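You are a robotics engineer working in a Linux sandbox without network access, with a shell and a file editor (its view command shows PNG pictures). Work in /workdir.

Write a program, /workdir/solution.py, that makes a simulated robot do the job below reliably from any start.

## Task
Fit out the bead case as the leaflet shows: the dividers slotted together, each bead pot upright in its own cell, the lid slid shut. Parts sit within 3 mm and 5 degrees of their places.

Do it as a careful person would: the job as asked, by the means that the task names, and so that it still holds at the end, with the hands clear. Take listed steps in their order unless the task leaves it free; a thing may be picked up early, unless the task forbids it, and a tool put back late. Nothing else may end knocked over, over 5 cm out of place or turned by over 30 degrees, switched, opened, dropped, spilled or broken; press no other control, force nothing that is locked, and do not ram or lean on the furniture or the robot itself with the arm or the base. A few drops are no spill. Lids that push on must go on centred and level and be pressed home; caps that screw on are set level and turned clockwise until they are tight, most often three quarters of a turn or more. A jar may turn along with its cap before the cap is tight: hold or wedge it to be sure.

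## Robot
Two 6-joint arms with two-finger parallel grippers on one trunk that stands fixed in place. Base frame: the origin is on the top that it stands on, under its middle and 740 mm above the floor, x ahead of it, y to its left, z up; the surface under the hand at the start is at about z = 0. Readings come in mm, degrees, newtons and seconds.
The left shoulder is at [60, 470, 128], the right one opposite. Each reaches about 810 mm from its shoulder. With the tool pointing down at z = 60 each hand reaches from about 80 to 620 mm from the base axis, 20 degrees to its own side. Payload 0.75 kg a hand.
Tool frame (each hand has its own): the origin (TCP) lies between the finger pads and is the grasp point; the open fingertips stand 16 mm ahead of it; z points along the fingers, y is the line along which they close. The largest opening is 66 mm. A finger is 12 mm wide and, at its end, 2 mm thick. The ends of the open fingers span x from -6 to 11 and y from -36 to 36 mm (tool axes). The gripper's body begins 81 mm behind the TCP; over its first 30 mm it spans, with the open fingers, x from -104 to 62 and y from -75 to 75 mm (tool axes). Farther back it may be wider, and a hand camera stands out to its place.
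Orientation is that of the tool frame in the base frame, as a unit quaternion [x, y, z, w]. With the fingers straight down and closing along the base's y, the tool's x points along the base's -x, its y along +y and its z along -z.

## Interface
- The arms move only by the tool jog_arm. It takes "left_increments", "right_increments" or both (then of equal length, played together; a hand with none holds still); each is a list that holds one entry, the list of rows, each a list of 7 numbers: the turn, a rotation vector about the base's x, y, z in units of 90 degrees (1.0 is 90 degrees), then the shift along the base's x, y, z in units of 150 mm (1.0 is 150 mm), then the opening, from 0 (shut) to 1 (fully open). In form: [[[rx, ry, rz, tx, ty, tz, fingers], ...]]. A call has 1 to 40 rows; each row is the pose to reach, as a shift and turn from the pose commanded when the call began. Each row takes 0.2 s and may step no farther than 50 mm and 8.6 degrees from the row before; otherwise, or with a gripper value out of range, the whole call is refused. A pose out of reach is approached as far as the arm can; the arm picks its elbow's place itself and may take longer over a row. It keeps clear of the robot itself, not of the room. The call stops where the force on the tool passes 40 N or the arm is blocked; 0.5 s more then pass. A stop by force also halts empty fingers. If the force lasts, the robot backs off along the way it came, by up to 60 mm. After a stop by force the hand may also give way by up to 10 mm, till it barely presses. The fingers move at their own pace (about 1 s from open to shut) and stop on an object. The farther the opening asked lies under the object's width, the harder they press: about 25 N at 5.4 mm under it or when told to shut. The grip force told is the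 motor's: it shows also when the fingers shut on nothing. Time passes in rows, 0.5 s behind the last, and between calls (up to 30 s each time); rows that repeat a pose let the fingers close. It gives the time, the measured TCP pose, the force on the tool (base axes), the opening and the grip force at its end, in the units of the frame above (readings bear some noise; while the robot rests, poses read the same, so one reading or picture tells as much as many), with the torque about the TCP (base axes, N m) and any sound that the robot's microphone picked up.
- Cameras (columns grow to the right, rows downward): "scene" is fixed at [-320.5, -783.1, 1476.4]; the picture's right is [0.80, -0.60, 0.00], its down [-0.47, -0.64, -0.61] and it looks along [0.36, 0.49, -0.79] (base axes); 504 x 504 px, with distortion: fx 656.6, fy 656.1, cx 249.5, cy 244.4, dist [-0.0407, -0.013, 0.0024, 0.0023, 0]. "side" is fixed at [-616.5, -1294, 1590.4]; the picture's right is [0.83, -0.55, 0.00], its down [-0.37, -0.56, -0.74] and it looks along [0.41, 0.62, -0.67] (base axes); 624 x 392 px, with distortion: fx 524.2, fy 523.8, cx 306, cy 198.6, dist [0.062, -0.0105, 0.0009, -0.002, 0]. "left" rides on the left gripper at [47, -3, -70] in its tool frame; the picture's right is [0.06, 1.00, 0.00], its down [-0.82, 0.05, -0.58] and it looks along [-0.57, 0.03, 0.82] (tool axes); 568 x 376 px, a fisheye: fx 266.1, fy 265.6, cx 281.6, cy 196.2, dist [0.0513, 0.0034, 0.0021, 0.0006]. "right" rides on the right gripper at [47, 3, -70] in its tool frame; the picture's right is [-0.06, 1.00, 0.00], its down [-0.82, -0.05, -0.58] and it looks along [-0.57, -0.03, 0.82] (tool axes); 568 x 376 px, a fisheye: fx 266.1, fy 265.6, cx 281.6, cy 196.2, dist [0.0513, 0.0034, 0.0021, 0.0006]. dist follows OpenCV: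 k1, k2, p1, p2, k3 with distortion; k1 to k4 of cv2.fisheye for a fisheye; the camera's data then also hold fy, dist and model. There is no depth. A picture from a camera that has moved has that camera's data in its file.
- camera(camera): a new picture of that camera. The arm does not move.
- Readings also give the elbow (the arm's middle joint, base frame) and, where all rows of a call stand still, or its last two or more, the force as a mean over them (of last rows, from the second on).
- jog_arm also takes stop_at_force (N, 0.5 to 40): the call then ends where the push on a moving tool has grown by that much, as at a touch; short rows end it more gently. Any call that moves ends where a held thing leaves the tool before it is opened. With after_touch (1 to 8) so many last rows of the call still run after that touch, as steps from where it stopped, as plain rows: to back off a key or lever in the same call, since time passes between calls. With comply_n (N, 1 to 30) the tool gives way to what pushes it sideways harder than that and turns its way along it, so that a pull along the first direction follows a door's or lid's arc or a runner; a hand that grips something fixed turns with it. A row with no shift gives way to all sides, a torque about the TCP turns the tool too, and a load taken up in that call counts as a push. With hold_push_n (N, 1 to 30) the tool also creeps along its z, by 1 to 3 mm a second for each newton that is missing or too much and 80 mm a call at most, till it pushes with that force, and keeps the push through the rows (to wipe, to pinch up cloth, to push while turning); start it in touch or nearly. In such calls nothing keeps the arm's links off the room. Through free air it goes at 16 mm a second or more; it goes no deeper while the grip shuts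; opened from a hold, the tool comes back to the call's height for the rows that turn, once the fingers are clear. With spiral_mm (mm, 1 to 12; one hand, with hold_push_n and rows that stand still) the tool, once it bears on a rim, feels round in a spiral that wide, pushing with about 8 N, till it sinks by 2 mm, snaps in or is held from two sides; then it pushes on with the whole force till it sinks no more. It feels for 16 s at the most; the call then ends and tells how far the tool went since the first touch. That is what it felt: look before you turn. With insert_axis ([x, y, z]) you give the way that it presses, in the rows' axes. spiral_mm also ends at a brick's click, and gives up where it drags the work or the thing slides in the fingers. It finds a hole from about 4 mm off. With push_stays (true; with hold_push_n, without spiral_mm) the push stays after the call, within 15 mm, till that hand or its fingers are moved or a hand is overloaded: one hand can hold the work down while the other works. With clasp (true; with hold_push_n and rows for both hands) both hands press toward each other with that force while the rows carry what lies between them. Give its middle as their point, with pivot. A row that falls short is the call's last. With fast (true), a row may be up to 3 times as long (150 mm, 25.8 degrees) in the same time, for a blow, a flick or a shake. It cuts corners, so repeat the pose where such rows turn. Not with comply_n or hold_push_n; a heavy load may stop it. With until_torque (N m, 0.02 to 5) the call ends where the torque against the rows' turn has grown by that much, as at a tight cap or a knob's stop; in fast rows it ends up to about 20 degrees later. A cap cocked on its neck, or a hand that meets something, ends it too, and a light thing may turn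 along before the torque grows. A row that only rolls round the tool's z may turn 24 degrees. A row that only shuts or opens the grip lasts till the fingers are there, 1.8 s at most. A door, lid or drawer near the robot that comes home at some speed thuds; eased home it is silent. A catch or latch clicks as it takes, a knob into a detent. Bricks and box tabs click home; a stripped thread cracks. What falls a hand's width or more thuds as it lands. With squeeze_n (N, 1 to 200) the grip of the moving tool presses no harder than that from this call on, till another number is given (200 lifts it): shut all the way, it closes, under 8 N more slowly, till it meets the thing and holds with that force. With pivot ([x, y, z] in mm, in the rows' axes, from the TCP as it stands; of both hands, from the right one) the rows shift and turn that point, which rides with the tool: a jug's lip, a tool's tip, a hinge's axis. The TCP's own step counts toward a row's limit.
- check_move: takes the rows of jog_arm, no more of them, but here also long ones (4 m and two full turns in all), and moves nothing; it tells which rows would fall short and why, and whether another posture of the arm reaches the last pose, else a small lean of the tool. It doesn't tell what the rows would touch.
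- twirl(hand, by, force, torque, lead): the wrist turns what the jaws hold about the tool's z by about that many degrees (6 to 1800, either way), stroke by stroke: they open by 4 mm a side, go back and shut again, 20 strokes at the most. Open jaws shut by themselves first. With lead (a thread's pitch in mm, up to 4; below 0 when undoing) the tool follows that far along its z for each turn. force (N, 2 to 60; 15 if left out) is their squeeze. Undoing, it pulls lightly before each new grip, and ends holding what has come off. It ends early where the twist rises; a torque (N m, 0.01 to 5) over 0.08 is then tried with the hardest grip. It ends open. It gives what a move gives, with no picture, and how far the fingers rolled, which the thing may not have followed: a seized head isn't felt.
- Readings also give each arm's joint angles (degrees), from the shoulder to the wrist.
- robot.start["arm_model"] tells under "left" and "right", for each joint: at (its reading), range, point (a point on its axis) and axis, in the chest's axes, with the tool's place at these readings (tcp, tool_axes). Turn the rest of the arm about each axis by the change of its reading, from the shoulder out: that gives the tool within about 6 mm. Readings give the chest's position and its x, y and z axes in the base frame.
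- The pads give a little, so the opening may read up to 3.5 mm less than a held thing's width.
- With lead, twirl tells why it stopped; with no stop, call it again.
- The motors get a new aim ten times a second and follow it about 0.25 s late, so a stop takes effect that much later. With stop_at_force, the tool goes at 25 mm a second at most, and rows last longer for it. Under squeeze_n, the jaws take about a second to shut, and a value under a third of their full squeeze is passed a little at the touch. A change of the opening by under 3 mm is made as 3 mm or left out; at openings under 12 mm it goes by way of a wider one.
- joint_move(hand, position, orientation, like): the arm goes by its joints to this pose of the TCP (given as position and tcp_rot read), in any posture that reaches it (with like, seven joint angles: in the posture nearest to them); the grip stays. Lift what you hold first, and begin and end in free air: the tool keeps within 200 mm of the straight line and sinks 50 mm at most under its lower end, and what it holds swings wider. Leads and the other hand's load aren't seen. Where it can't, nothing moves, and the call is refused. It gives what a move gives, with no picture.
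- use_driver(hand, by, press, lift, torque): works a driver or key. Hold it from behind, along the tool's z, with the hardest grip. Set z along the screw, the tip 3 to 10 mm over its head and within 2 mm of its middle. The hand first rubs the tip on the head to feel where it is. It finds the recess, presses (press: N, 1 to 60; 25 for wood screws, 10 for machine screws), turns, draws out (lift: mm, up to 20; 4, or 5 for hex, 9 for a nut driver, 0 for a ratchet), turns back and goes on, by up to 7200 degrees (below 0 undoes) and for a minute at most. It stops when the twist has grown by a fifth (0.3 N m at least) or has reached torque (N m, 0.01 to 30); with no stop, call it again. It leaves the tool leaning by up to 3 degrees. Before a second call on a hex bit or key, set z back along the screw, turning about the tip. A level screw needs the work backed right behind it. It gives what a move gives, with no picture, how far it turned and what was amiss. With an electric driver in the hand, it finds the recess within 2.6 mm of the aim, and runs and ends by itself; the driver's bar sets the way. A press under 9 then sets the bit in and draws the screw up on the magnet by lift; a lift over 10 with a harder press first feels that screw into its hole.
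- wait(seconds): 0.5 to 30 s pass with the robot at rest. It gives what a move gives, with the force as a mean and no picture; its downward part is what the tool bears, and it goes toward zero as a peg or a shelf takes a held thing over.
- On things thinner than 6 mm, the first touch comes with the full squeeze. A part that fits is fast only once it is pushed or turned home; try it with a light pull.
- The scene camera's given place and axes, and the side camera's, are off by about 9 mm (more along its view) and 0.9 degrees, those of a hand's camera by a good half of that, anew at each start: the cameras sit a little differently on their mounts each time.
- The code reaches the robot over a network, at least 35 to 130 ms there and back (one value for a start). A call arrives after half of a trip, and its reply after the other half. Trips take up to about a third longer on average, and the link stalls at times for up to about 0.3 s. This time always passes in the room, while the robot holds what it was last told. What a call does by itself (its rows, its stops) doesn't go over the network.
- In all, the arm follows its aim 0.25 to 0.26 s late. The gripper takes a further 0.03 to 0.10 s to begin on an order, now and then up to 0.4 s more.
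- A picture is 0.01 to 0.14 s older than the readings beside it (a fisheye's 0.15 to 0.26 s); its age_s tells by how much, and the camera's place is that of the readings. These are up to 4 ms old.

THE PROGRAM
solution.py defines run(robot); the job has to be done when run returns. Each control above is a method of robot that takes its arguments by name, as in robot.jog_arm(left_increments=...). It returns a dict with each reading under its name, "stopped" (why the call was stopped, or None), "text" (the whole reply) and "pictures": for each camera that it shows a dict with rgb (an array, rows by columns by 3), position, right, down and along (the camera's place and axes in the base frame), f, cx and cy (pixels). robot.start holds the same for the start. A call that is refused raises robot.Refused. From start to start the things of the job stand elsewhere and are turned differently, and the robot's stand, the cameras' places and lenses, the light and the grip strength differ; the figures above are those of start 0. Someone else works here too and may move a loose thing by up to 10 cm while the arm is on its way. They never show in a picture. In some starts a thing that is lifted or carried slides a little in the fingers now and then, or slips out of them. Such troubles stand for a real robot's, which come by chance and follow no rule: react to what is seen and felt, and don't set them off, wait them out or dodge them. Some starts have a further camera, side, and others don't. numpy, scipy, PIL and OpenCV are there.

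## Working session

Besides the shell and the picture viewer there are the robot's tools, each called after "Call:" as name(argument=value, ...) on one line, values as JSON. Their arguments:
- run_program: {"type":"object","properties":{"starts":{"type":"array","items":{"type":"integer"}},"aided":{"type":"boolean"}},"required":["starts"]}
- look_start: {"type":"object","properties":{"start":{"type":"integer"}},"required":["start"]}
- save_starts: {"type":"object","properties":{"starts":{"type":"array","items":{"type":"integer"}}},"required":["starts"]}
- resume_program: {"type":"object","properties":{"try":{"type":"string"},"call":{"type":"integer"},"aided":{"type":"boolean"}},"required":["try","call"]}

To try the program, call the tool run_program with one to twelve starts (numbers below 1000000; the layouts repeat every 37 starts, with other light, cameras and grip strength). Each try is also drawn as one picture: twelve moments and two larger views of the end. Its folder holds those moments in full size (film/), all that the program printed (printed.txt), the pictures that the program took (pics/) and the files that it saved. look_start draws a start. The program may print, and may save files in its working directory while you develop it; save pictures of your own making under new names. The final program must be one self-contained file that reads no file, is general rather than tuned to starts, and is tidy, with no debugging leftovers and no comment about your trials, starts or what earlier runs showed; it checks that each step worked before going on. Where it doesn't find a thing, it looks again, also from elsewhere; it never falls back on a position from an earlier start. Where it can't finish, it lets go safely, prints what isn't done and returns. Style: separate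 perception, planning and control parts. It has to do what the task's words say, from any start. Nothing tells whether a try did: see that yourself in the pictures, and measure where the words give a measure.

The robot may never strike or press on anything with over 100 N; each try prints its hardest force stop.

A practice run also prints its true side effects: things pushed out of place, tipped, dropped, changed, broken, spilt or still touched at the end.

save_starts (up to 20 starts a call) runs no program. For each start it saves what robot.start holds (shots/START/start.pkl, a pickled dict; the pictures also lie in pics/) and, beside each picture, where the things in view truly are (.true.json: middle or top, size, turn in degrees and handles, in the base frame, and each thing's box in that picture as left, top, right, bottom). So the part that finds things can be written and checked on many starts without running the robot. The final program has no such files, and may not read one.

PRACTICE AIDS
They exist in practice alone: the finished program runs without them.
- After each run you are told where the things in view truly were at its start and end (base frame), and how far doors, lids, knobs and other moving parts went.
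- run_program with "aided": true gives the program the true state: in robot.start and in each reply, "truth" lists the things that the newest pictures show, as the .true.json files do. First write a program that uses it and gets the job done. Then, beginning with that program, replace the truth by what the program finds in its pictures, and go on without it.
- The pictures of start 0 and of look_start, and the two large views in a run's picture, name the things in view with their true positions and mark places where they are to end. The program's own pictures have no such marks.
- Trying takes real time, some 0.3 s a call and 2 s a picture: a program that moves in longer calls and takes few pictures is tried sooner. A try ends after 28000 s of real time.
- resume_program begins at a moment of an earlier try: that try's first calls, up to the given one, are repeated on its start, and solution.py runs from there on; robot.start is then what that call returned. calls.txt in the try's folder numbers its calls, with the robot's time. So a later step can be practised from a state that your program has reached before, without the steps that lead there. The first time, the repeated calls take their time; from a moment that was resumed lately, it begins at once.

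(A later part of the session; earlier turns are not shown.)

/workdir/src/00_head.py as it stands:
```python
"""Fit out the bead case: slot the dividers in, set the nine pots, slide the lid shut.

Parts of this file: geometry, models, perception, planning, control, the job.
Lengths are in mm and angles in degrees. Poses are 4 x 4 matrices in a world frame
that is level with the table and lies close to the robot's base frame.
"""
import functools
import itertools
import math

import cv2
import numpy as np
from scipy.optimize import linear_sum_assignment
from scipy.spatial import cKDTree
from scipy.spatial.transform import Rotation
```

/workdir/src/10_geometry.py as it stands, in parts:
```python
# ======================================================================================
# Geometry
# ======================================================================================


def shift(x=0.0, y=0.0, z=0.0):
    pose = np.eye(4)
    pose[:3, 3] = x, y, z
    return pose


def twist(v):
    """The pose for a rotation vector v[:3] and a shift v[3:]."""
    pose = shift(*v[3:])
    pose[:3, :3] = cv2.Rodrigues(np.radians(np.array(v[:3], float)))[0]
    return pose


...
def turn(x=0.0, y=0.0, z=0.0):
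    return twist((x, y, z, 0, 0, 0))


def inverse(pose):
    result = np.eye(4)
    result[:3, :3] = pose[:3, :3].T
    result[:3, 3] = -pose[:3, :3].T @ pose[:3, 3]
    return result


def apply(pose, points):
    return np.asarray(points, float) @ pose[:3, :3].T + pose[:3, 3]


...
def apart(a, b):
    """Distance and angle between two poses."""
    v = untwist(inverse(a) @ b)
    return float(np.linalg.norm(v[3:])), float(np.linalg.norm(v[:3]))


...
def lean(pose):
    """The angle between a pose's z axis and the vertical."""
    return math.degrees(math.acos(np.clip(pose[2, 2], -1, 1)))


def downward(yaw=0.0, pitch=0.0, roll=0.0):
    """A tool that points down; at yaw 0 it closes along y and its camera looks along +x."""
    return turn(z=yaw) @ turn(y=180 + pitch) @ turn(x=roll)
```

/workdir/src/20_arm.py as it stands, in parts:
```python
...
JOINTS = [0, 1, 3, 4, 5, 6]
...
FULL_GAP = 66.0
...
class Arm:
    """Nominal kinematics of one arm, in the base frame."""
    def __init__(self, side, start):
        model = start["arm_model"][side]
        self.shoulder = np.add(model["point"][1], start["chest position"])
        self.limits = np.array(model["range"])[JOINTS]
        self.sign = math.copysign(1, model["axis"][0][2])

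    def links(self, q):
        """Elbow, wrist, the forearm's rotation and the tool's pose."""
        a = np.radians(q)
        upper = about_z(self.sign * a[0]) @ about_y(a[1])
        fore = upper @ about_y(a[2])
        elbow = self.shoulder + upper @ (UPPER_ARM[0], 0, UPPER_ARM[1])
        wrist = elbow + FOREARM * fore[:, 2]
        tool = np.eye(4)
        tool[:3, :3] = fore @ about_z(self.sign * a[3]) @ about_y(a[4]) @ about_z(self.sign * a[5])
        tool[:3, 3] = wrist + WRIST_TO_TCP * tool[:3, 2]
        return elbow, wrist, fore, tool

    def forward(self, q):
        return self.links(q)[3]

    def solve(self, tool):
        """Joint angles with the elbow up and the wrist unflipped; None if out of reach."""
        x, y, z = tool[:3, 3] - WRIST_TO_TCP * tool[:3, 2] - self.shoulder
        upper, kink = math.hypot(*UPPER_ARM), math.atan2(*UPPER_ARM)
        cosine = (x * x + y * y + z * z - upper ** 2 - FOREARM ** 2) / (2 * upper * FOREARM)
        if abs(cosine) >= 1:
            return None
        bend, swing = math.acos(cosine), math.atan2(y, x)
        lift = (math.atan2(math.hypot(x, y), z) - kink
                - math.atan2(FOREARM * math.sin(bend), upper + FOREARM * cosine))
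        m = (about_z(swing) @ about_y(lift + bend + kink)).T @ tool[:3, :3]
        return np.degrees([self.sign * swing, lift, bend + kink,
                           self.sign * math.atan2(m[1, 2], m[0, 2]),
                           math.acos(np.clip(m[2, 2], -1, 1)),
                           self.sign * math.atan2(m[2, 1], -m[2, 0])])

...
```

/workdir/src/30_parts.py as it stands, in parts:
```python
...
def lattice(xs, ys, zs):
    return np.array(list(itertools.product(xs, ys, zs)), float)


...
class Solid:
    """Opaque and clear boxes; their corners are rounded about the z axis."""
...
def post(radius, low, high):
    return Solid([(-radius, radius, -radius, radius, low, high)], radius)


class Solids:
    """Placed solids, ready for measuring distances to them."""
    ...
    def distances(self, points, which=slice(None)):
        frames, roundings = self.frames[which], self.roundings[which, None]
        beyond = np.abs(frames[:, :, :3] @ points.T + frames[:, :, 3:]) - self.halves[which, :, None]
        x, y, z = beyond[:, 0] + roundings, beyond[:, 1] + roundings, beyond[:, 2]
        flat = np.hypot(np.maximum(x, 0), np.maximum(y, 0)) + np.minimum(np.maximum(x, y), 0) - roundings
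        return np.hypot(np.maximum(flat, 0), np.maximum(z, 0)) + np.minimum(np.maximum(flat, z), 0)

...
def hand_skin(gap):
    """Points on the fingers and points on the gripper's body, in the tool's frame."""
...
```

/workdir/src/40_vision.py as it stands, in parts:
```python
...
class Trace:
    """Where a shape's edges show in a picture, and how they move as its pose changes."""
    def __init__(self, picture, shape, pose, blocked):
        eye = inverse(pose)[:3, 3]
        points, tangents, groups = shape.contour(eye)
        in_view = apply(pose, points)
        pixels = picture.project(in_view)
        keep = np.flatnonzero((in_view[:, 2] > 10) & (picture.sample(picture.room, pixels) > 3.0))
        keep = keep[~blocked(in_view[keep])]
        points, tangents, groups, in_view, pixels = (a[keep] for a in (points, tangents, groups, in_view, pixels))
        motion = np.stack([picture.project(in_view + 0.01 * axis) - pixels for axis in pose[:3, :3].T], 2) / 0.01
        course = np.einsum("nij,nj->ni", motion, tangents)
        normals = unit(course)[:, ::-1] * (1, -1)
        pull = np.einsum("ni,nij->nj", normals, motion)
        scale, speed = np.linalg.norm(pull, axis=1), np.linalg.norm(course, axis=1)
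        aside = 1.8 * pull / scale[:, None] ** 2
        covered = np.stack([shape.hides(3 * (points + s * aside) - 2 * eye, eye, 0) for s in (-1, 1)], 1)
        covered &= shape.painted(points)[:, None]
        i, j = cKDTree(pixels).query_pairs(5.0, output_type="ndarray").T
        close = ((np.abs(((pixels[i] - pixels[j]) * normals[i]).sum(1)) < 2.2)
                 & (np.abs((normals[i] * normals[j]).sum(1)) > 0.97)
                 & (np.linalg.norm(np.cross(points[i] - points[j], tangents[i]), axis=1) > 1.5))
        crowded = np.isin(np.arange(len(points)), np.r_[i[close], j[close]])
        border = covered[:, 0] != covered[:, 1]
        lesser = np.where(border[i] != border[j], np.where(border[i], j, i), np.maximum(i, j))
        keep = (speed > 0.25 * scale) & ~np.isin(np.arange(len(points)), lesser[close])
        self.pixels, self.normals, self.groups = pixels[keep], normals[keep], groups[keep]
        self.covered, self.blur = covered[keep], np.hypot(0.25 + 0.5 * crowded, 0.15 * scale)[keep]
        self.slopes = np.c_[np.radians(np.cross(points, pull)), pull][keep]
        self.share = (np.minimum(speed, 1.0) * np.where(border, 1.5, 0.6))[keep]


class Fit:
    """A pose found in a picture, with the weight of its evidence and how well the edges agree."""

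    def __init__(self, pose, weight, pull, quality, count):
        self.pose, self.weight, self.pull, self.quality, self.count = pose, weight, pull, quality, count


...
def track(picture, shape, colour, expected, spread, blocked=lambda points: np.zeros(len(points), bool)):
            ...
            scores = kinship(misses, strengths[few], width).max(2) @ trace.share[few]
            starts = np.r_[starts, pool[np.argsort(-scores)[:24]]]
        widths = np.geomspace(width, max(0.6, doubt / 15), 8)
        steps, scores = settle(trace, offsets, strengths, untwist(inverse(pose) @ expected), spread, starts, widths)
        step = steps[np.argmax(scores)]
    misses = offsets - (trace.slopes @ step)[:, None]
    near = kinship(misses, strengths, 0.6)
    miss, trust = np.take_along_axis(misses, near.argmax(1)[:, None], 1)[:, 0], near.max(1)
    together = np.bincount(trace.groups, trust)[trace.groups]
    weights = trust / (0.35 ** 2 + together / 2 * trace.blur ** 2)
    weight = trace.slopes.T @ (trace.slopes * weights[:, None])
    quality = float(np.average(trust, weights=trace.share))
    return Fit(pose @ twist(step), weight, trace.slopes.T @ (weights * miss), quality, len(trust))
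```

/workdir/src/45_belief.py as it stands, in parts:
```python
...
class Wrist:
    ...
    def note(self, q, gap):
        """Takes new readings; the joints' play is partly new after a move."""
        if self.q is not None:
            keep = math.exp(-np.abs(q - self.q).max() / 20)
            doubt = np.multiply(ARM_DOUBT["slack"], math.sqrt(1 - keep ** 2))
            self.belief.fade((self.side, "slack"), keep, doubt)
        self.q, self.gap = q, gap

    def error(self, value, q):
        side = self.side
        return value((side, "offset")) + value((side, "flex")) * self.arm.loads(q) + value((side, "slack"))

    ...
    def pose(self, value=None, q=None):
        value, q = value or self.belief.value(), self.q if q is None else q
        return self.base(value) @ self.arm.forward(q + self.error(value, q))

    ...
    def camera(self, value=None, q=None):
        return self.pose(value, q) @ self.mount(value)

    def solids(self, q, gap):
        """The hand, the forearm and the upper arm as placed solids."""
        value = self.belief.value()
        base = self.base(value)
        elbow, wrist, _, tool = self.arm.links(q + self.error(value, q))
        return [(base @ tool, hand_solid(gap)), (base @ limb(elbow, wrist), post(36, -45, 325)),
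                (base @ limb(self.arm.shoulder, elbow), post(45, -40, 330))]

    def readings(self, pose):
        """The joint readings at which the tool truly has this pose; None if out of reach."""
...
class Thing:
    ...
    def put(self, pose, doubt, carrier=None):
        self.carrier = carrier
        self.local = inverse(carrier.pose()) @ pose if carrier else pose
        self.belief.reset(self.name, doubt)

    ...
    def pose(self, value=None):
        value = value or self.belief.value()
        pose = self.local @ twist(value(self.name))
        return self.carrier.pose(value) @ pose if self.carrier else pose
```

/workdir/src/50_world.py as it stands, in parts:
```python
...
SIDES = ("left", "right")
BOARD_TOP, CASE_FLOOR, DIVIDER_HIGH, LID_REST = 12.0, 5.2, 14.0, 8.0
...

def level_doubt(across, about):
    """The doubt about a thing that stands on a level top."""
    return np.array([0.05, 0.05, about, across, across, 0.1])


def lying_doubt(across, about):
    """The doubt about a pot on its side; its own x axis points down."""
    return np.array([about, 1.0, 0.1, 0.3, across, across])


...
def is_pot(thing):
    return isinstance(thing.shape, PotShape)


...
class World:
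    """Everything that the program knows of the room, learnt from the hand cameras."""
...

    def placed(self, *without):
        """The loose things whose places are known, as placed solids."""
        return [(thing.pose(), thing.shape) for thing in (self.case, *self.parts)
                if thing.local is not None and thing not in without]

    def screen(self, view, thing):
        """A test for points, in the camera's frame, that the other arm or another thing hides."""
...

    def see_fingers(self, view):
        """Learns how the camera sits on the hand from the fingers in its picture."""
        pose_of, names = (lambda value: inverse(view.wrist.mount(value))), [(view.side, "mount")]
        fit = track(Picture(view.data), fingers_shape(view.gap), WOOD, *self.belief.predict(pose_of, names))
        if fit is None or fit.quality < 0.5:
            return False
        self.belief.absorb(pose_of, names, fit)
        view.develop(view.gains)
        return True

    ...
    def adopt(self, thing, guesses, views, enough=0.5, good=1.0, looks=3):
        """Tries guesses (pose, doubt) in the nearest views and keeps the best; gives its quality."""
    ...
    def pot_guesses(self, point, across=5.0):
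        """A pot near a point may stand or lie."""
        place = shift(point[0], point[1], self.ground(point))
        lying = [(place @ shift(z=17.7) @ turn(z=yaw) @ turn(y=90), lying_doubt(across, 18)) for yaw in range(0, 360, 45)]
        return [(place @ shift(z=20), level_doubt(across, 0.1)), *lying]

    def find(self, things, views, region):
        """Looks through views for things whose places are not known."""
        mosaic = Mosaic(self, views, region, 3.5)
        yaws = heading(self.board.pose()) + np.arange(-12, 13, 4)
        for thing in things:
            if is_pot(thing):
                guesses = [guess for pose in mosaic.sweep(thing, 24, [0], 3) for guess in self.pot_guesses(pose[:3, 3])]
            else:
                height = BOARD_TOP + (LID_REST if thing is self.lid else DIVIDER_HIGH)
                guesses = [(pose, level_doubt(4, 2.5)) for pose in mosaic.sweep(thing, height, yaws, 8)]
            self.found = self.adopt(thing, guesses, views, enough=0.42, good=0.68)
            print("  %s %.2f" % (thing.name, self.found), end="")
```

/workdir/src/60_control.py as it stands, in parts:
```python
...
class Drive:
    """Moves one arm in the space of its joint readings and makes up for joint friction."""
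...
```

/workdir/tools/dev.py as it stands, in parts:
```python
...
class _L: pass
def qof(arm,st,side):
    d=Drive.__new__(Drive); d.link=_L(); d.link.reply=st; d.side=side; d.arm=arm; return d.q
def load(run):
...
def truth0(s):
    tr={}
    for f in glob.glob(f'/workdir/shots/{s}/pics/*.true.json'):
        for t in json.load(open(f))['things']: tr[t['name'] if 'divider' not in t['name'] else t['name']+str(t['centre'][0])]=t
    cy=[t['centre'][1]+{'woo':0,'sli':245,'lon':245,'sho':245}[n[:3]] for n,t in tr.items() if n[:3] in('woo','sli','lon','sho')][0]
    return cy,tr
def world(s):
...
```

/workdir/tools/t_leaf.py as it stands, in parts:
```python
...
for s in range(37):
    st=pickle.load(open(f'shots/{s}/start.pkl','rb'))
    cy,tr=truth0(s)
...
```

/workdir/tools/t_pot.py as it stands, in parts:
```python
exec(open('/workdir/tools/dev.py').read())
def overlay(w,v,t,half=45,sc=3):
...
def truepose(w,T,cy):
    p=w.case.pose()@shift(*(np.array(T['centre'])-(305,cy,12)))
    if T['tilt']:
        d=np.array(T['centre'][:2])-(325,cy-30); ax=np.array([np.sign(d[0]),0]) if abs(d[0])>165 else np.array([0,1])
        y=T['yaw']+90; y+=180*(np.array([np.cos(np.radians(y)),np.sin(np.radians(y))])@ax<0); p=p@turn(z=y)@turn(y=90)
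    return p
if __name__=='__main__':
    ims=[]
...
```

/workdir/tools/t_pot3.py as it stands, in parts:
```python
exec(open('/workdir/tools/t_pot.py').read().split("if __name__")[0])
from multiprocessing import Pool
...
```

```bash
cd /workdir && python3 - <<'E'
p='src/50_world.py'; s=open(p).read()
s=s.replace('''def level_doubt(across, about):
    """The doubt about a thing that stands on a level top."""
    return np.array([0.05, 0.05, about, across, across, 0.1])
''','''def level_doubt(across, about, up=0.1):
    """The doubt about a thing that stands on a level top."""
    return np.array([0.05, 0.05, about, across, across, up])
''')
s=s.replace("return np.array([about, 1.0, 0.1, 0.3, across, across])","return np.array([about, 1.0, 0.1, 0.6, across, across])")
s=s.replace("level_doubt(across, 0.1)), *lying]","level_doubt(across, 0.1, 0.6)), *lying]")
s=s.replace('''            self.found = self.adopt(thing, guesses, views, enough=0.42, good=0.68)
            print("  %s %.2f" % (thing.name, self.found), end="")
''','''            self.adopt(thing, guesses, views, enough=0.38, good=0.52)
''')
s=s.replace('''    def placed(self, *without):''','''    def note(self, reply):
        for side, wrist in self.wrists.items():
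            wrist.note(wrist.arm.joints(reply), reply[side + "_finger_gap"])

    def placed(self, *without):''')
s=s.replace('''    def see_fingers(self, view):''','''    def vagueness(self, view, thing):
        """How far off, in mm, a thing's outline might be after a fit in this view."""
        trace = Trace(view.picture, thing.shape, inverse(view.camera()) @ thing.pose(), self.screen(view, thing))
        lever = np.r_[[math.radians(thing.shape.radius)] * 3, 1, 1, 1]
        weight = trace.weight(np.minimum(trace.share, 1)) / np.outer(lever, lever) + np.eye(6) / 9
        return math.sqrt(np.linalg.inv(weight).trace())

    def see_fingers(self, view):''')
open(p,'w').write(s)
p='src/40_vision.py'; s=open(p).read()
s=s.replace('''        self.share = (np.minimum(speed, 1.0) * np.where(border, 1.5, 0.6))[keep]
''','''        self.share = (np.minimum(speed, 1.0) * np.where(border, 1.5, 0.6))[keep]

    def weights(self, trust):
        """The points of one edge err together, so a long edge counts for less than its sum."""
        return trust / (0.35 ** 2 + np.bincount(self.groups, trust)[self.groups] / 2 * self.blur ** 2)

    def weight(self, trust):
        return self.slopes.T @ (self.slopes * self.weights(trust)[:, None])
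''')
s=s.replace('''    together = np.bincount(trace.groups, trust)[trace.groups]
    weights = trust / (0.35 ** 2 + together / 2 * trace.blur ** 2)
    weight = trace.slopes.T @ (trace.slopes * weights[:, None])
    quality = float(np.average(trust, weights=trace.share))
    return Fit(pose @ twist(step), weight, trace.slopes.T @ (weights * miss), quality, len(trust))
''','''    pull, quality = trace.slopes.T @ (trace.weights(trust) * miss), float(np.average(trust, weights=trace.share))
    return Fit(pose @ twist(step), trace.weight(trust), pull, quality, len(trust))
''')
open(p,'w').write(s)
p='src/20_arm.py'; s=open(p).read()
s=s.replace('''        model = start["arm_model"][side]
''','''        self.side, model = side, start["arm_model"][side]
''')
s=s.replace('''    def solve(self, tool):''','''    def joints(self, reply):
        """The joint angles of a reply, refined by its finer reading of the tool's position."""
        q = np.array(reply[self.side + "_joint angles"])[JOINTS]
        here = self.forward(q)[:3, 3]
        slopes = np.array([self.forward(q + d)[:3, 3] - here for d in np.eye(6) * 0.01]).T / 0.01
        return q + slopes.T @ np.linalg.solve(slopes @ slopes.T + 4 * np.eye(3), reply[self.side + "_position"] - here)

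    def solve(self, tool):''')
open(p,'w').write(s)
p='src/10_geometry.py'; s=open(p).read()
s=s.replace('''# Geometry
# ======================================================================================
''','''# Geometry
# ======================================================================================


class Trouble(Exception):
    """A step did not go as planned."""
''')
open(p,'w').write(s)
p='src/00_head.py'; s=open(p).read()
s=s.replace("import functools\n","import copy\nimport functools\nimport heapq\n").replace("import math\n","import math\nfrom dataclasses import dataclass\n").replace("from scipy.optimize import linear_sum_assignment\n","")
open(p,'w').write(s)
p='tools/dev.py'; s=open(p).read()
s=s.replace("d=Drive.__new__(Drive); d.link=_L(); d.link.reply=st; d.side=side; d.arm=arm; return d.q","return arm.joints(st)")
open(p,'w').write(s)
E
cat > src/55_planner.py <<'E'
# ======================================================================================
# Planning
# ======================================================================================

SAFE_HEIGHT, OVER_POTS = 80.0, 62.0
LONG_SLOTS = [shift(x, 0, CASE_FLOOR + DIVIDER_HIGH) for x in (26, -26)]
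SHORT_SLOTS = [shift(0, y, CASE_FLOOR + DIVIDER_HIGH) @ turn(z=90) for y in (30, -30)]
CELLS = [shift(x, y, CASE_FLOOR + 20) for x in (52, 0, -52) for y in (60, 0, -60)]
LID_SHUT = shift(0, -4, 48.0)
GROUND = Solid([(-900, 900, -1200, 1200, -200, -BOARD_TOP), (-160, 160, -400, 400, -BOARD_TOP, 0)])
WALLS = Solid([(375, 600, -1200, 1200, -20, 1200), (-900, 600, 680, 900, -20, 1200)])
LEAFLET = shift(185, 30, -BOARD_TOP) @ turn(y=30), Solid([(0, 150, -177, 177, 0, 380)])
UNEXPLORED = Solid([(-900, 900, -1200, 1200, -200, 105), (530, 900, -1200, 1200, 0, 1200), (-900, 900, 640, 900, 0, 1200)])


@dataclass
class Handling:
    """How a kind of part is held: its grips (tool pose, cost), symmetries and widths."""
    grips: list
    spins: list
    width: float
    approach_gaps: tuple
    release_gaps: tuple


def pinch(point, yaw=0.0, pitch=0.0, roll=0.0, beyond=0.0):
    """The tool's pose with the middle of its fingertips at a point, or a little beyond it."""
    return shift(*point) @ downward(yaw, pitch, roll) @ shift(z=beyond) @ shift(*-TIP)


POT_HANDLING = Handling(
    [(pinch((0, 0, 13), 0, pitch, roll), abs(pitch) / 80 + abs(roll) / 50)
     for pitch in (0, -12, 12, -24, 24) for roll in (0, -5, 5)]
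    + [(pinch((0, 0, 13), 0, pitch, beyond=2), 0.4) for pitch in (-45, 45, -55, 55)]
    + [(pinch((0, 0, 0), 0, pitch, beyond=4), 0.2) for pitch in (-90, 90, -75, 75, -105, 105)]
    + [(pinch((0, 0, -11), 0, pitch, beyond=2), 0.4) for pitch in (-130, 130, 180)],
    [turn(z=yaw) for yaw in range(0, 360, 15)], 35.0, (58, 50, 43), (46, 40))
DIVIDER_HANDLING = Handling(
    [(pinch((0, 0, 1), 90, pitch), abs(pitch) / 80) for pitch in (0, -12, 12, -24, 24, -34, 34)],
    [turn(), turn(z=180)], 4.0, (24, 16), (15,))
LID_HANDLING = Handling(
    [(pinch((0, -75, 7), yaw, pitch), abs(pitch) / 80) for yaw in (0, 180) for pitch in (0, -12, 12)],
    [turn()], 13.2, (34,), (24,))


def handling(thing):
    return POT_HANDLING if is_pot(thing) else DIVIDER_HANDLING if thing.shape.slim else LID_HANDLING


@dataclass
class Stance:
    """How an arm meets a part that lies at some pose."""
    cost: float
    spin: np.ndarray
    gap: float
    rise: float
    room: float


@dataclass
class Move:
    """One hand takes a part and sets it down at a pose."""
    side: str
    grip: np.ndarray
    take: Stance
    pose: np.ndarray
    leave: Stance


def strain(q):
    """A cost for an arm that is stretched out or whose wrist is nearly straight or much turned."""
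    return 0.02 * max(0, 48 - q[2]) + 0.02 * max(0, 30 - q[4]) + 0.002 * abs(q[3]) + 0.0005 * abs(q[5])


class Planner:
    """Chooses grips, places to look from and ways that keep clear of everything known."""

    def __init__(self, world):
        self.world, self.stands, self.random = world, [], np.random.default_rng(1)
        self.explored = False

    def fixtures(self):
        placed = [(shift(), post(50, 0, 1200))]
        for wrist in self.world.wrists.values():
            foot = shift(*wrist.arm.shoulder[:2])
            placed += [(foot, post(108, 0, 20)), (foot, post(68, 0, 165))]
        if not self.explored:
            return placed + [(shift(), UNEXPLORED)]
        board = self.world.board.pose()
        return placed + self.stands + [(board, WALLS), (board @ LEAFLET[0], LEAFLET[1])]

    def note_stand(self, thing):
        """A part that is ready to hand rests on low holders; they stay in the way."""
        low, high = thing.shape.skin.min(0), thing.shape.skin.max(0)
        top = BOARD_TOP + LID_REST - thing.pose()[2, 3]
        self.stands.append((thing.pose(), Solid([(low[0] - 9, high[0] + 9, low[1], high[1], top - 20, top)])))

    def obstacles(self, *without, extra=()):
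        ground = [(self.world.board.pose(), GROUND)] if self.explored else []
        return Solids(self.fixtures() + ground + self.world.placed(*without) + list(extra))

    def airspace(self, side, *without, other_at=()):
        """What an arm on its way must avoid, also wherever a pot may have been put meanwhile."""
        other = self.world.wrists[self.world.other(side)]
        arms = [(pose, Solid(solid.solid + (-20, 20) * 3, solid.rounding and solid.rounding + 20))
                for q in (other.q, *other_at) for pose, solid in other.solids(q, other.gap)]
        return self.obstacles(*without, extra=[*arms, (shift(), Solid([(-900, 900, -1200, 1200, -200, OVER_POTS)]))])

    def reach(self, side, tool):
        """The joint readings for a pose; None unless the arm gets there with some range to spare."""
        wrist = self.world.wrists[side]
        q = wrist.readings(tool)
        if q is None or (np.abs(q - wrist.arm.limits.mean(1)) > np.ptp(wrist.arm.limits, axis=1) / 2 - 6).any():
            return None
        return q if q[2] > 27 and abs(q[3]) < 110 and q[4] > 15 else None

    def clearance(self, side, q, gap, solids, load=None):
        """How far an arm, its hand and the points of its load keep from the solids."""
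        wrist = self.world.wrists[side]
        base, (elbow, joint, _, tool) = wrist.links(q)
        fingers, body = hand_skin(round(gap))
        tool = base @ tool
        limbs = solids.distances(apply(base, np.linspace(elbow, joint, 5))).min(0) - (65, 35, 35, 35, 40)
        room = min(solids.gap(apply(tool, fingers)), solids.gap(apply(tool, body)) - 5, limbs.min())
        return room if load is None else min(room, solids.gap(apply(tool, load)))

    def lifted(self, side, q, height):
        """A posture above another: straight above, or else swung up about the shoulder."""
        tool = self.world.wrists[side].pose(q=q)
        straight = self.reach(side, shift(z=height) @ tool)
        return straight if straight is not None else q - (0, math.degrees(height / 550), 0, 0, 0, 0)

    def rest(self, side):
        """A posture in which an arm is out of the way."""
        arm = self.world.wrists[side].arm
        return arm.solve(shift(*arm.shoulder[:2] * (1, 0.92) + (270, 0), 280) @ downward())

    def line(self, side, a, b, step):
        """Postures on the straight way between two others, about a step apart at the tool."""
        arm = self.world.wrists[side].arm
        tools = np.array([arm.forward(q)[:3, 3] for q in np.linspace(a, b, 5)])
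        count = math.ceil(max(np.linalg.norm(np.diff(tools, axis=0), axis=1).sum(), 4.5 * np.abs(b - a).max(), 1) / step)
        return np.linspace(a, b, count + 1)[1:]

    def path(self, side, goal, gap, thing=None):
        """Corners of a free way from an arm's posture to another."""
        wrist = self.world.wrists[side]
        solids = self.airspace(side, thing)
        load = thing and apply(inverse(wrist.pose()) @ thing.pose(), thing.shape.skin)
        room = functools.partial(self.clearance, side, gap=gap, solids=solids, load=load)
        ends = [(q, wrist.arm.forward(q), min(room(q), 25) - 3) for q in (wrist.q, goal)]

        @functools.cache
        def free(a, b):
            for q in self.line(side, np.array(a), np.array(b), 18):
                tool = wrist.arm.forward(q)
                if room(q) < min(22, *(least + 0.2 * apart(tool, end)[0] for _, end, least in ends)):
                    return False
            return True

        heights = (0, 35, 80, 150)
        ups, downs = ([tuple(self.lifted(side, q, h)) if h else tuple(q) for h in heights] for q, _, _ in ends)
        middles = [(), (tuple(self.lifted(side, (wrist.q + goal) / 2, 120)),), (tuple(self.rest(side)),)]
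        for middle, i, j in sorted(itertools.product(range(3), range(4), range(4)), key=lambda k: 3 * k[0] + k[1] + k[2]):
            corners = list(dict.fromkeys([ups[0], ups[i], *middles[middle], downs[j], downs[0]]))
            if all(free(a, b) for a, b in zip(corners, corners[1:])):
                return np.array(corners)
        raise Trouble(f"the {side} arm has no free way")

    def stance(self, side, thing, pose, grip, gaps, solids):
        """The easiest way to have a part at a pose in a grip; None if there is none."""
        rise = max(SAFE_HEIGHT - apply(pose, thing.shape.skin)[:, 2].min(), 25)
        options, best = [], None
        for spin in handling(thing).spins:
            tool = pose @ spin @ grip
            aslant = abs(tool[2, 1]) > 0.2 or tool[2, 2] > -0.55
            if not aslant and (high := self.reach(side, shift(z=rise) @ tool)) is not None:
                if (low := self.reach(side, tool)) is not None:
                    options.append((strain(low) + 0.3 * strain(high), spin, low))
        for effort, spin, q in sorted(options, key=lambda option: option[0]):
            for rank, gap in enumerate(gaps):
                if best is None or effort + 0.15 * rank < best.cost:
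                    room = self.clearance(side, q, gap, solids)
                    cost = effort + 0.15 * rank + 0.04 * max(0, 8 - room) + 0.25 * max(0, 2 - room)
                    if room > -2.5 and (best is None or cost < best.cost):
                        best = Stance(cost, spin, gap, rise, room)
        return best

    def route(self, thing, target, waystations):
        """The first move of the cheapest series that brings a part to a target, if need be by waystations."""
        kind, solids, wrists = handling(thing), self.obstacles(thing), self.world.wrists
        poses = [thing.pose(), target, *waystations]
        holds = [(side, grip, cost) for side in SIDES for grip, cost in kind.grips]
        free_holds = range(len(holds))
        holds += [(side, inverse(poses[0]) @ wrists[side].pose(), 0) for side in SIDES if thing.carrier is wrists[side]]

        @functools.cache
        def stance(place, hold, taking):
            if place == 0 and len(holds) > len(free_holds):
                return Stance(0, turn(), 0, 0, 0) if hold not in free_holds else None
            side, grip, _ = holds[hold]
            gaps = kind.approach_gaps if taking else kind.release_gaps
            return self.stance(side, thing, poses[place], grip, gaps, solids)

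        def moves(a, b):
            for hold in range(len(holds)) if a == 0 else free_holds:
                if (take := stance(a, hold, True)) and (leave := stance(b, hold, False)):
                    side, grip, cost = holds[hold]
                    yield 1 + cost + take.cost + leave.cost, Move(side, grip, take, poses[b], leave)

        last = 1 + min((holds[k][2] + end.cost for k in free_holds if (end := stance(1, k, False))), default=math.inf)
        ticket, done = itertools.count(), set()
        queue = [(0, next(ticket), 0, None, 0, None)]
        while queue and last < math.inf:
            _, _, spent, origin, place, first = heapq.heappop(queue)
            if origin is not None and place not in done:
                cost, move = min(moves(origin, place), key=lambda option: option[0], default=(0, None))
                if move:
                    guess = spent + cost + last * (place != 1)
                    heapq.heappush(queue, (guess, next(ticket), spent + cost, None, place, first or move))
            elif place == 1 and origin is None:
                return first
            elif place not in done:
                done.add(place)
                for onward in range(1, len(poses)):
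                    guess = spent + (1.8 + last if onward != 1 else 0)
                    heapq.heappush(queue, (guess, next(ticket), spent, place, onward, first))
        raise Trouble(f"no hand can bring the {thing.name} to its place")

    def pot_waystations(self, pot):
        """Free spots where a pot may be stood or laid: some roomy, some that both arms reach."""
        board, case = self.world.board.pose(), self.world.case.pose()
        local = lattice(np.arange(-225, 140, 15.0), np.arange(-240, 380, 15.0), [25])
        points = apply(board, local[np.abs(np.abs(local[:, 0]) - 160) > 24])
        points = points[(np.abs(apply(inverse(case), points)[:, :2]) > (84, 96)).any(1)]
        low = [(pose, Solid(solid.solid + (0, 0, 0, 0, 0, 30), solid.rounding)) for pose, solid in self.fixtures()]
        room = Solids(low + self.world.placed(pot)).distances(points).min(0)
        spans = np.array([np.linalg.norm((points - wrist.arm.shoulder)[:, :2], axis=1) for wrist in self.world.wrists.values()])
        spots = []
        for merit, count in ((np.minimum(room, 90) - 0.15 * np.abs(spans.min(0) - 400), 5),
                             (np.minimum(room, 45) - 0.4 * np.maximum(spans.max(0), 500), 4)):
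            merit[room < 28] = -math.inf
            for _ in range(count):
                if merit.max() > -math.inf:
                    spots.append(points[np.argmax(merit)])
                    merit[np.linalg.norm(points - spots[-1], axis=1) < 55] = -math.inf
        places = [shift(*spot[:2], self.world.ground(spot)) for spot in spots]
        stations = [place @ shift(z=20) for place in places]
        if lean(pot.pose()) > 30:
            stations += [place @ shift(z=17.8) @ turn(z=yaw) @ turn(y=90) for place in places[:3] for yaw in range(0, 360, 60)]
        return stations

    def vantages(self, blank, target, merit, distances, slant=30, other_at=(), count=30):
        """Postures from which a camera, as in the view blank, looks at a target; the best first."""
        side, options = blank.side, []
        solids = self.airspace(side, other_at=other_at)
        for _ in range(40 * count):
            attitude = downward(*self.random.uniform((-180, -slant, -25), (180, 28, 25)))
            eye = target - apply(attitude, (-0.3, 0, 0.954)) * self.random.uniform(*distances)
            q = self.reach(side, shift(*eye - apply(attitude, blank.wrist.mount_guess[:3, 3])) @ attitude)
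            if q is not None and strain(q) < 0.5 and self.clearance(side, q, FULL_GAP, solids) > 25:
                view = copy.copy(blank)
                view.q, view.other_q, view.other_gap = q, blank.other.q, blank.other.gap
                options.append((merit(view), q))
                if len(options) == count:
                    break
        return [q for _, q in sorted(options, key=lambda option: -option[0])]
E
python3 - <<'E'
p='/workdir/src/45_belief.py'; s=open(p).read()
s=s.replace('''        value = self.belief.value()
        base = self.base(value)
        elbow, wrist, _, tool = self.arm.links(q + self.error(value, q))
        return [(base''','''        base, (elbow, wrist, _, tool) = self.links(q)
        return [(base''')
s=s.replace('''    def solids(self, q, gap):''','''    def links(self, q):
        value = self.belief.value()
        return self.base(value), self.arm.links(q + self.error(value, q))

    def solids(self, q, gap):''')
open(p,'w').write(s)
E
cat > tools/t_plan.py <<'E'
exec(open('/workdir/tools/t_pot.py').read().split("if __name__")[0])
from multiprocessing import Pool
def ideal(s):
    st=pickle.load(open(f'shots/{s}/start.pkl','rb')); cy,tr=truth0(s); w=World({h:Arm(h,st) for h in SIDES}); w.note(st); P=Planner(w); d=level_doubt(1,1)
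    w.case.put(shift(305,cy,12),d); w.board.put(shift(325,cy-30,12),d); P.explored=True
    for t,x in zip(w.long+w.short,(62,94,126,158)): t.put(shift(305+x,cy-245,26),d); P.note_stand(t)
    w.lid.put(shift(257,cy-245,20),d); P.note_stand(w.lid)
    for t in w.pots: t.put(truepose(w,tr[t.name.replace(' ',' bead ')],cy),d)
    for h in SIDES: w.wrists[h].note(P.rest(h),66)
    return w,P
def gs(g):
    z=g[:3,2]; return '%d/%d'%(round(np.degrees(np.arctan2(-z[0]-(z[1] if abs(g[1,0])>.5 else 0),-z[2]))),round(np.degrees(np.arcsin(g[2,1]))))
def one(s):
    w,P=ideal(s); c=w.case.pose(); out=['%d'%s]; t0=time.time()
    steps=[(t,p,[c@x for x in sl[k+1:]]) for ts,sl in((w.long,LONG_SLOTS),(w.short,SHORT_SLOTS)) for k,(t,p) in enumerate(zip(ts,sl))]+[(t,p,None) for t,p in zip(w.pots,CELLS)]+[(w.lid,LID_SHUT,[])]
    for t,p,ws in steps:
        o=t.name[:2]+':'
        for n in range(5):
            try:
                t1=time.time(); T=c@p; m=P.route(t,T,P.pot_waystations(t) if ws is None else ws); dt=time.time()-t1; wr=w.wrists[m.side]
                a=t.pose()@m.take.spin@m.grip; b=m.pose@m.leave.spin@m.grip
                q=P.reach(m.side,shift(z=m.take.rise)@a); n1=len(P.path(m.side,q,m.take.gap)); wr.note(P.reach(m.side,a),30); t.put(t.pose(),np.ones(6),wr); wr.note(q,30)
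                q=P.reach(m.side,shift(z=m.leave.rise)@b); n2=len(P.path(m.side,q,35,t)); wr.note(q,30); t.put(m.pose,np.ones(6)); P.path(m.side,P.rest(m.side),66); wr.note(P.rest(m.side),66)
                o+='%s%s[%.0f,%.0f]'%(m.side[0].upper(),gs(m.grip).replace('0/0','') if gs(m.grip)=='0/0' else gs(m.grip),min(m.take.room,9),min(m.leave.room,9))+('t%.0f'%dt if dt>8 else '')
                if m.pose is T: break
                o+='>(%d,%d%s)'%(*m.pose[:2,3],'*' if lean(m.pose)>45 else '')
            except Trouble as e: o+=' FAIL %s'%e; t.put(c@p,np.ones(6)); [w.wrists[h].note(P.rest(h),66) for h in SIDES]; break
        out.append(o)
    print(*out,'T%.0f'%(time.time()-t0),flush=True)
if __name__=='__main__': Pool(2).map(one,[int(s) for s in sys.argv[1:]],1)
E
mv src/60_control.py view/old_control.py; export OMP_NUM_THREADS=1; time python3 tools/t_plan.py 0 2 9 36
```

```text
0 lo:R-24/0[5,9] lo:R-12/0[6,9] sh:R12/0[6,9]>(305,60)L[9,9] sh:R12/0[6,9] re:L12/-5[9,2] or:L[9,6] ye:L[9,2] gr:L[9,5] te:L45/0[9,2] bl:L[9,5] pu:L12/5[9,2] pi:L45/0[9,3] wh:L[9,2] li:R[7,7] T40
2 lo:R[7,9] lo:R[7,9] sh:R[7,9] sh:R[7,9] re:L12/-5[9,2] or:L[9,6] ye:L-24/0[9,2] gr:L45/0[8,2] te:L45/0[9,3] bl:L-12/0[9,4] pu:L12/5[9,2] pi:L[9,6] wh:L0/-5[9,4] li:R[7,7] T41
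36 lo:R[7,9] lo:R[7,9] sh:R[7,9] sh:R[7,9] re:L12/-5[9,2] or: FAIL the left arm has no free way ye:L-24/0[9,2] gr:L[9,5] te:L[9,7] bl:L130/0[9,9]t10>(430,320*)L-45/0[9,2] pu:L12/5[9,2] pi:L[9,6]t9 wh:L0/-5[9,4]t12 li:R[7,7] T70
9 lo:R[7,9] lo:R[7,9] sh:R[7,9] sh:R[7,9] re:R-24/5[8,4] or:L105/0[2,9]>(130,140*) FAIL the left arm has no free way ye:L24/0[9,3] gr: FAIL the right arm has no free way te:L[9,7] bl:L-12/0[9,4] pu:L12/5[9,2]t9 pi:L[9,6]t11 wh:L0/-5[9,4] li:R[7,7] T73
real	1m54.871s
user	3m9.349s
sys	0m0.591s
```

```bash
cd /workdir && cat > tools/t_plan2.py <<'E'
exec(open('/workdir/tools/t_plan.py').read().split("def one")[0])
for s,k in((36,1),(9,1),(9,3)):
    w,P=ideal(s); t=w.pots[k]; T=w.case.pose()@CELLS[k]; m=P.route(t,T,P.pot_waystations(t)); wr=w.wrists[m.side]
    a=t.pose()@m.take.spin@m.grip; b=m.pose@m.leave.spin@m.grip
    q=P.reach(m.side,shift(z=m.take.rise)@a); q2=P.reach(m.side,shift(z=m.leave.rise)@b); print(s,gs(m.grip),m.pose[:3,3],q,q2)
    S=P.airspace(m.side,t)
    for A,B in((wr.q,q),(q,q2)):
        print(np.array([P.clearance(m.side,x,40,S) for x in [A,*P.line(m.side,A,B,30)]]).round())
        A,B=P.lifted(m.side,A,80),P.lifted(m.side,B,80)
        print(' up',np.array([P.clearance(m.side,x,40,S) for x in [A,*P.line(m.side,A,B,30)]]).round(),A,B)
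E
python3 tools/t_plan2.py
```

```text
36 -45/0 [357.  -10.   37.2] [-29.61 -16.1  144.36  39.57  79.6   45.03] [ 73.57  41.8   57.07 -45.45  82.73  95.3 ]
[55. 55. 55. 55. 51. 32. 19. 16. 19.]
 up [55. 55. 55. 55. 55. 40. 25. 17. 15. 19.] [  7.93 -11.18  76.39  -0.   114.79   7.93] [-29.61 -25.23 134.25  38.94  94.56  57.18]
[19. 20. 23. 22. 19. 17. 15. 13. 12. 12. 12. 12. 13. 15. 18. 22. 27. 29. 31. 43.]
 up [19. 19. 22. 30. 43. 55. 55. 55. 55. 55. 55. 55. 55. 55. 55. 55. 55. 55. 55. 55.] [-29.61 -25.23 134.25  38.94  94.56  57.18] [ 73.57  41.2   42.84 -45.07  93.2   84.77]
9 105/0 [130.  140.   17.8] [ 46.43 -30.64 143.18  -9.66  79.28 -36.78] [ 68.93   3.84 110.13  14.7   72.1   63.64]
[55. 55. 55. 55. 55. 55. 55. 53. 42. 23.]
 up [55. 55. 55. 55. 55. 55. 55. 45. 31. 16.] [  7.93 -11.18  76.39  -0.   114.79   7.93] [ 46.43 -35.03 130.07  -9.55  96.54 -39.69]
[23. 31. 35. 36. 37. 39. 39. 40. 40. 40. 39. 39. 37. 36. 35. 33. 31.]
 up [16. 21. 27. 33. 40. 47. 55. 55. 55. 55. 55. 55. 55. 55. 55. 55. 55. 55.] [ 46.43 -35.03 130.07  -9.55  96.54 -39.69] [68.93 -0.42 99.43 14.   86.6  67.41]
9 -45/0 [305.   50.   37.2] [107.65   9.12 114.89 -44.91  75.69 -55.87] [ 52.98  26.95  83.09  47.25  49.38 -77.32]
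[55. 55. 55. 55. 55. 55. 55. 55. 55. 55. 55. 55. 43. 10.  7. -6. -1.]
 up [55. 55. 55. 55. 55. 55. 55. 55. 55. 55. 55. 55. 41.  8.  5. -6. -1.] [  7.93 -11.18  76.39  -0.   114.79   7.93] [107.65   2.31 106.82 -43.27  86.39 -66.32]
[ -1. -12. -25. -23. -21. -46. -36. -23. -17. -12.  -5.  -1.  10.  29.  45.]
 up [ -1. -15. -30. -21. -35. -47. -29. -13.  18.  55.  55.  55.  55.  55.] [107.65   2.31 106.82 -43.27  86.39 -66.32] [ 52.98  23.19  73.43  40.52  59.08 -65.87]
```

```bash
cd /workdir && python3 - <<'E'
p='src/55_planner.py'; s=open(p).read()
a=s.index("        ends = [(q, wrist.arm.forward(q)"); b=s.index("    def stance(")
s=s[:a]+'''        ends = [(wrist.arm.forward(q), room(q) - 3) for q in (wrist.q, goal)]

        @functools.cache
        def leeway(a, b):
            """The least clearance on a leg; near either end, only what is less than there counts."""
            least = math.inf
            for q in self.line(side, np.array(a), np.array(b), 18):
                tool, here = wrist.arm.forward(q), room(q)
                if here < min(at_end + 0.15 * apart(tool, end)[0] for end, at_end in ends):
                    least = min(least, here)
                    if least < 8:
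                        break
            return least

        ups, downs = ([tuple(self.lifted(side, q, h) if h else q) for h in (0, 35, 80, 150)] for q in (wrist.q, goal))
        middles = [(), (self.lifted(side, (wrist.q + goal) / 2, 120),), (self.rest(side),)]
        ways = sorted(itertools.product(range(3), range(4), range(4)), key=lambda way: 3 * way[0] + way[1] + way[2])
        for _ in range(40):
            near = (wrist.q, goal)[self.random.integers(2)]
            q = near + (self.rest(side) - near) * self.random.uniform(0, 0.6) + self.random.normal(0, 10, 6)
            if self.comfortable(side, q):
                ways += [(len(middles), k, k) for k in (0, 2)]
                middles.append((q,))
        for margin, (middle, i, j) in itertools.product((20, 8), ways):
            corners = list(dict.fromkeys([ups[0], ups[i], *map(tuple, middles[middle]), downs[j], downs[0]]))
            if all(leeway(a, b) >= margin for a, b in zip(corners, corners[1:])):
                return np.array(corners)
        raise Trouble(f"the {side} arm has no free way")

'''+s[b:]
a=s.index("    def reach("); b=s.index("    def clearance(")
s=s[:a]+'''    def comfortable(self, side, q):
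        """Whether each joint has some range to spare, with the elbow bent and the wrist unflipped."""
        low, high = self.world.wrists[side].arm.limits.T
        return (low + 6 < q).all() and (q < high - 6).all() and q[2] > 27 and abs(q[3]) < 110 and q[4] > 15

    def reach(self, side, tool):
        q = self.world.wrists[side].readings(tool)
        return q if q is not None and self.comfortable(side, q) else None

'''+s[b:]
s=s.replace("options.append((strain(low) + 0.3 * strain(high), spin, low))","options.append((strain(low) + 0.3 * strain(high), spin, low, high))")
s=s.replace('''        for effort, spin, q in sorted(options, key=lambda option: option[0]):
            for rank, gap in enumerate(gaps):
                if best is None or effort + 0.15 * rank < best.cost:
                    room = self.clearance(side, q, gap, solids)
''','''        for effort, spin, low, high in sorted(options, key=lambda option: option[0]):
            if best and effort >= best.cost:
                break
            headroom = self.clearance(side, high, gaps[0], solids)
            effort += 0.03 * max(0, 25 - headroom)
            for rank, gap in enumerate(gaps if headroom > 6 else ()):
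                if best is None or effort + 0.15 * rank < best.cost:
                    room = self.clearance(side, low, gap, solids)
''')
s=s.replace("placed = [(shift(), post(50, 0, 1200))]","placed = [(shift(), post(60, 0, 1200))]")
open(p,'w').write(s)
E
export OMP_NUM_THREADS=1; (python3 tools/t_plan.py $(seq 0 36) > view/plan.txt 2>&1 &) ; sleep 5; echo started
```

```text
started
```

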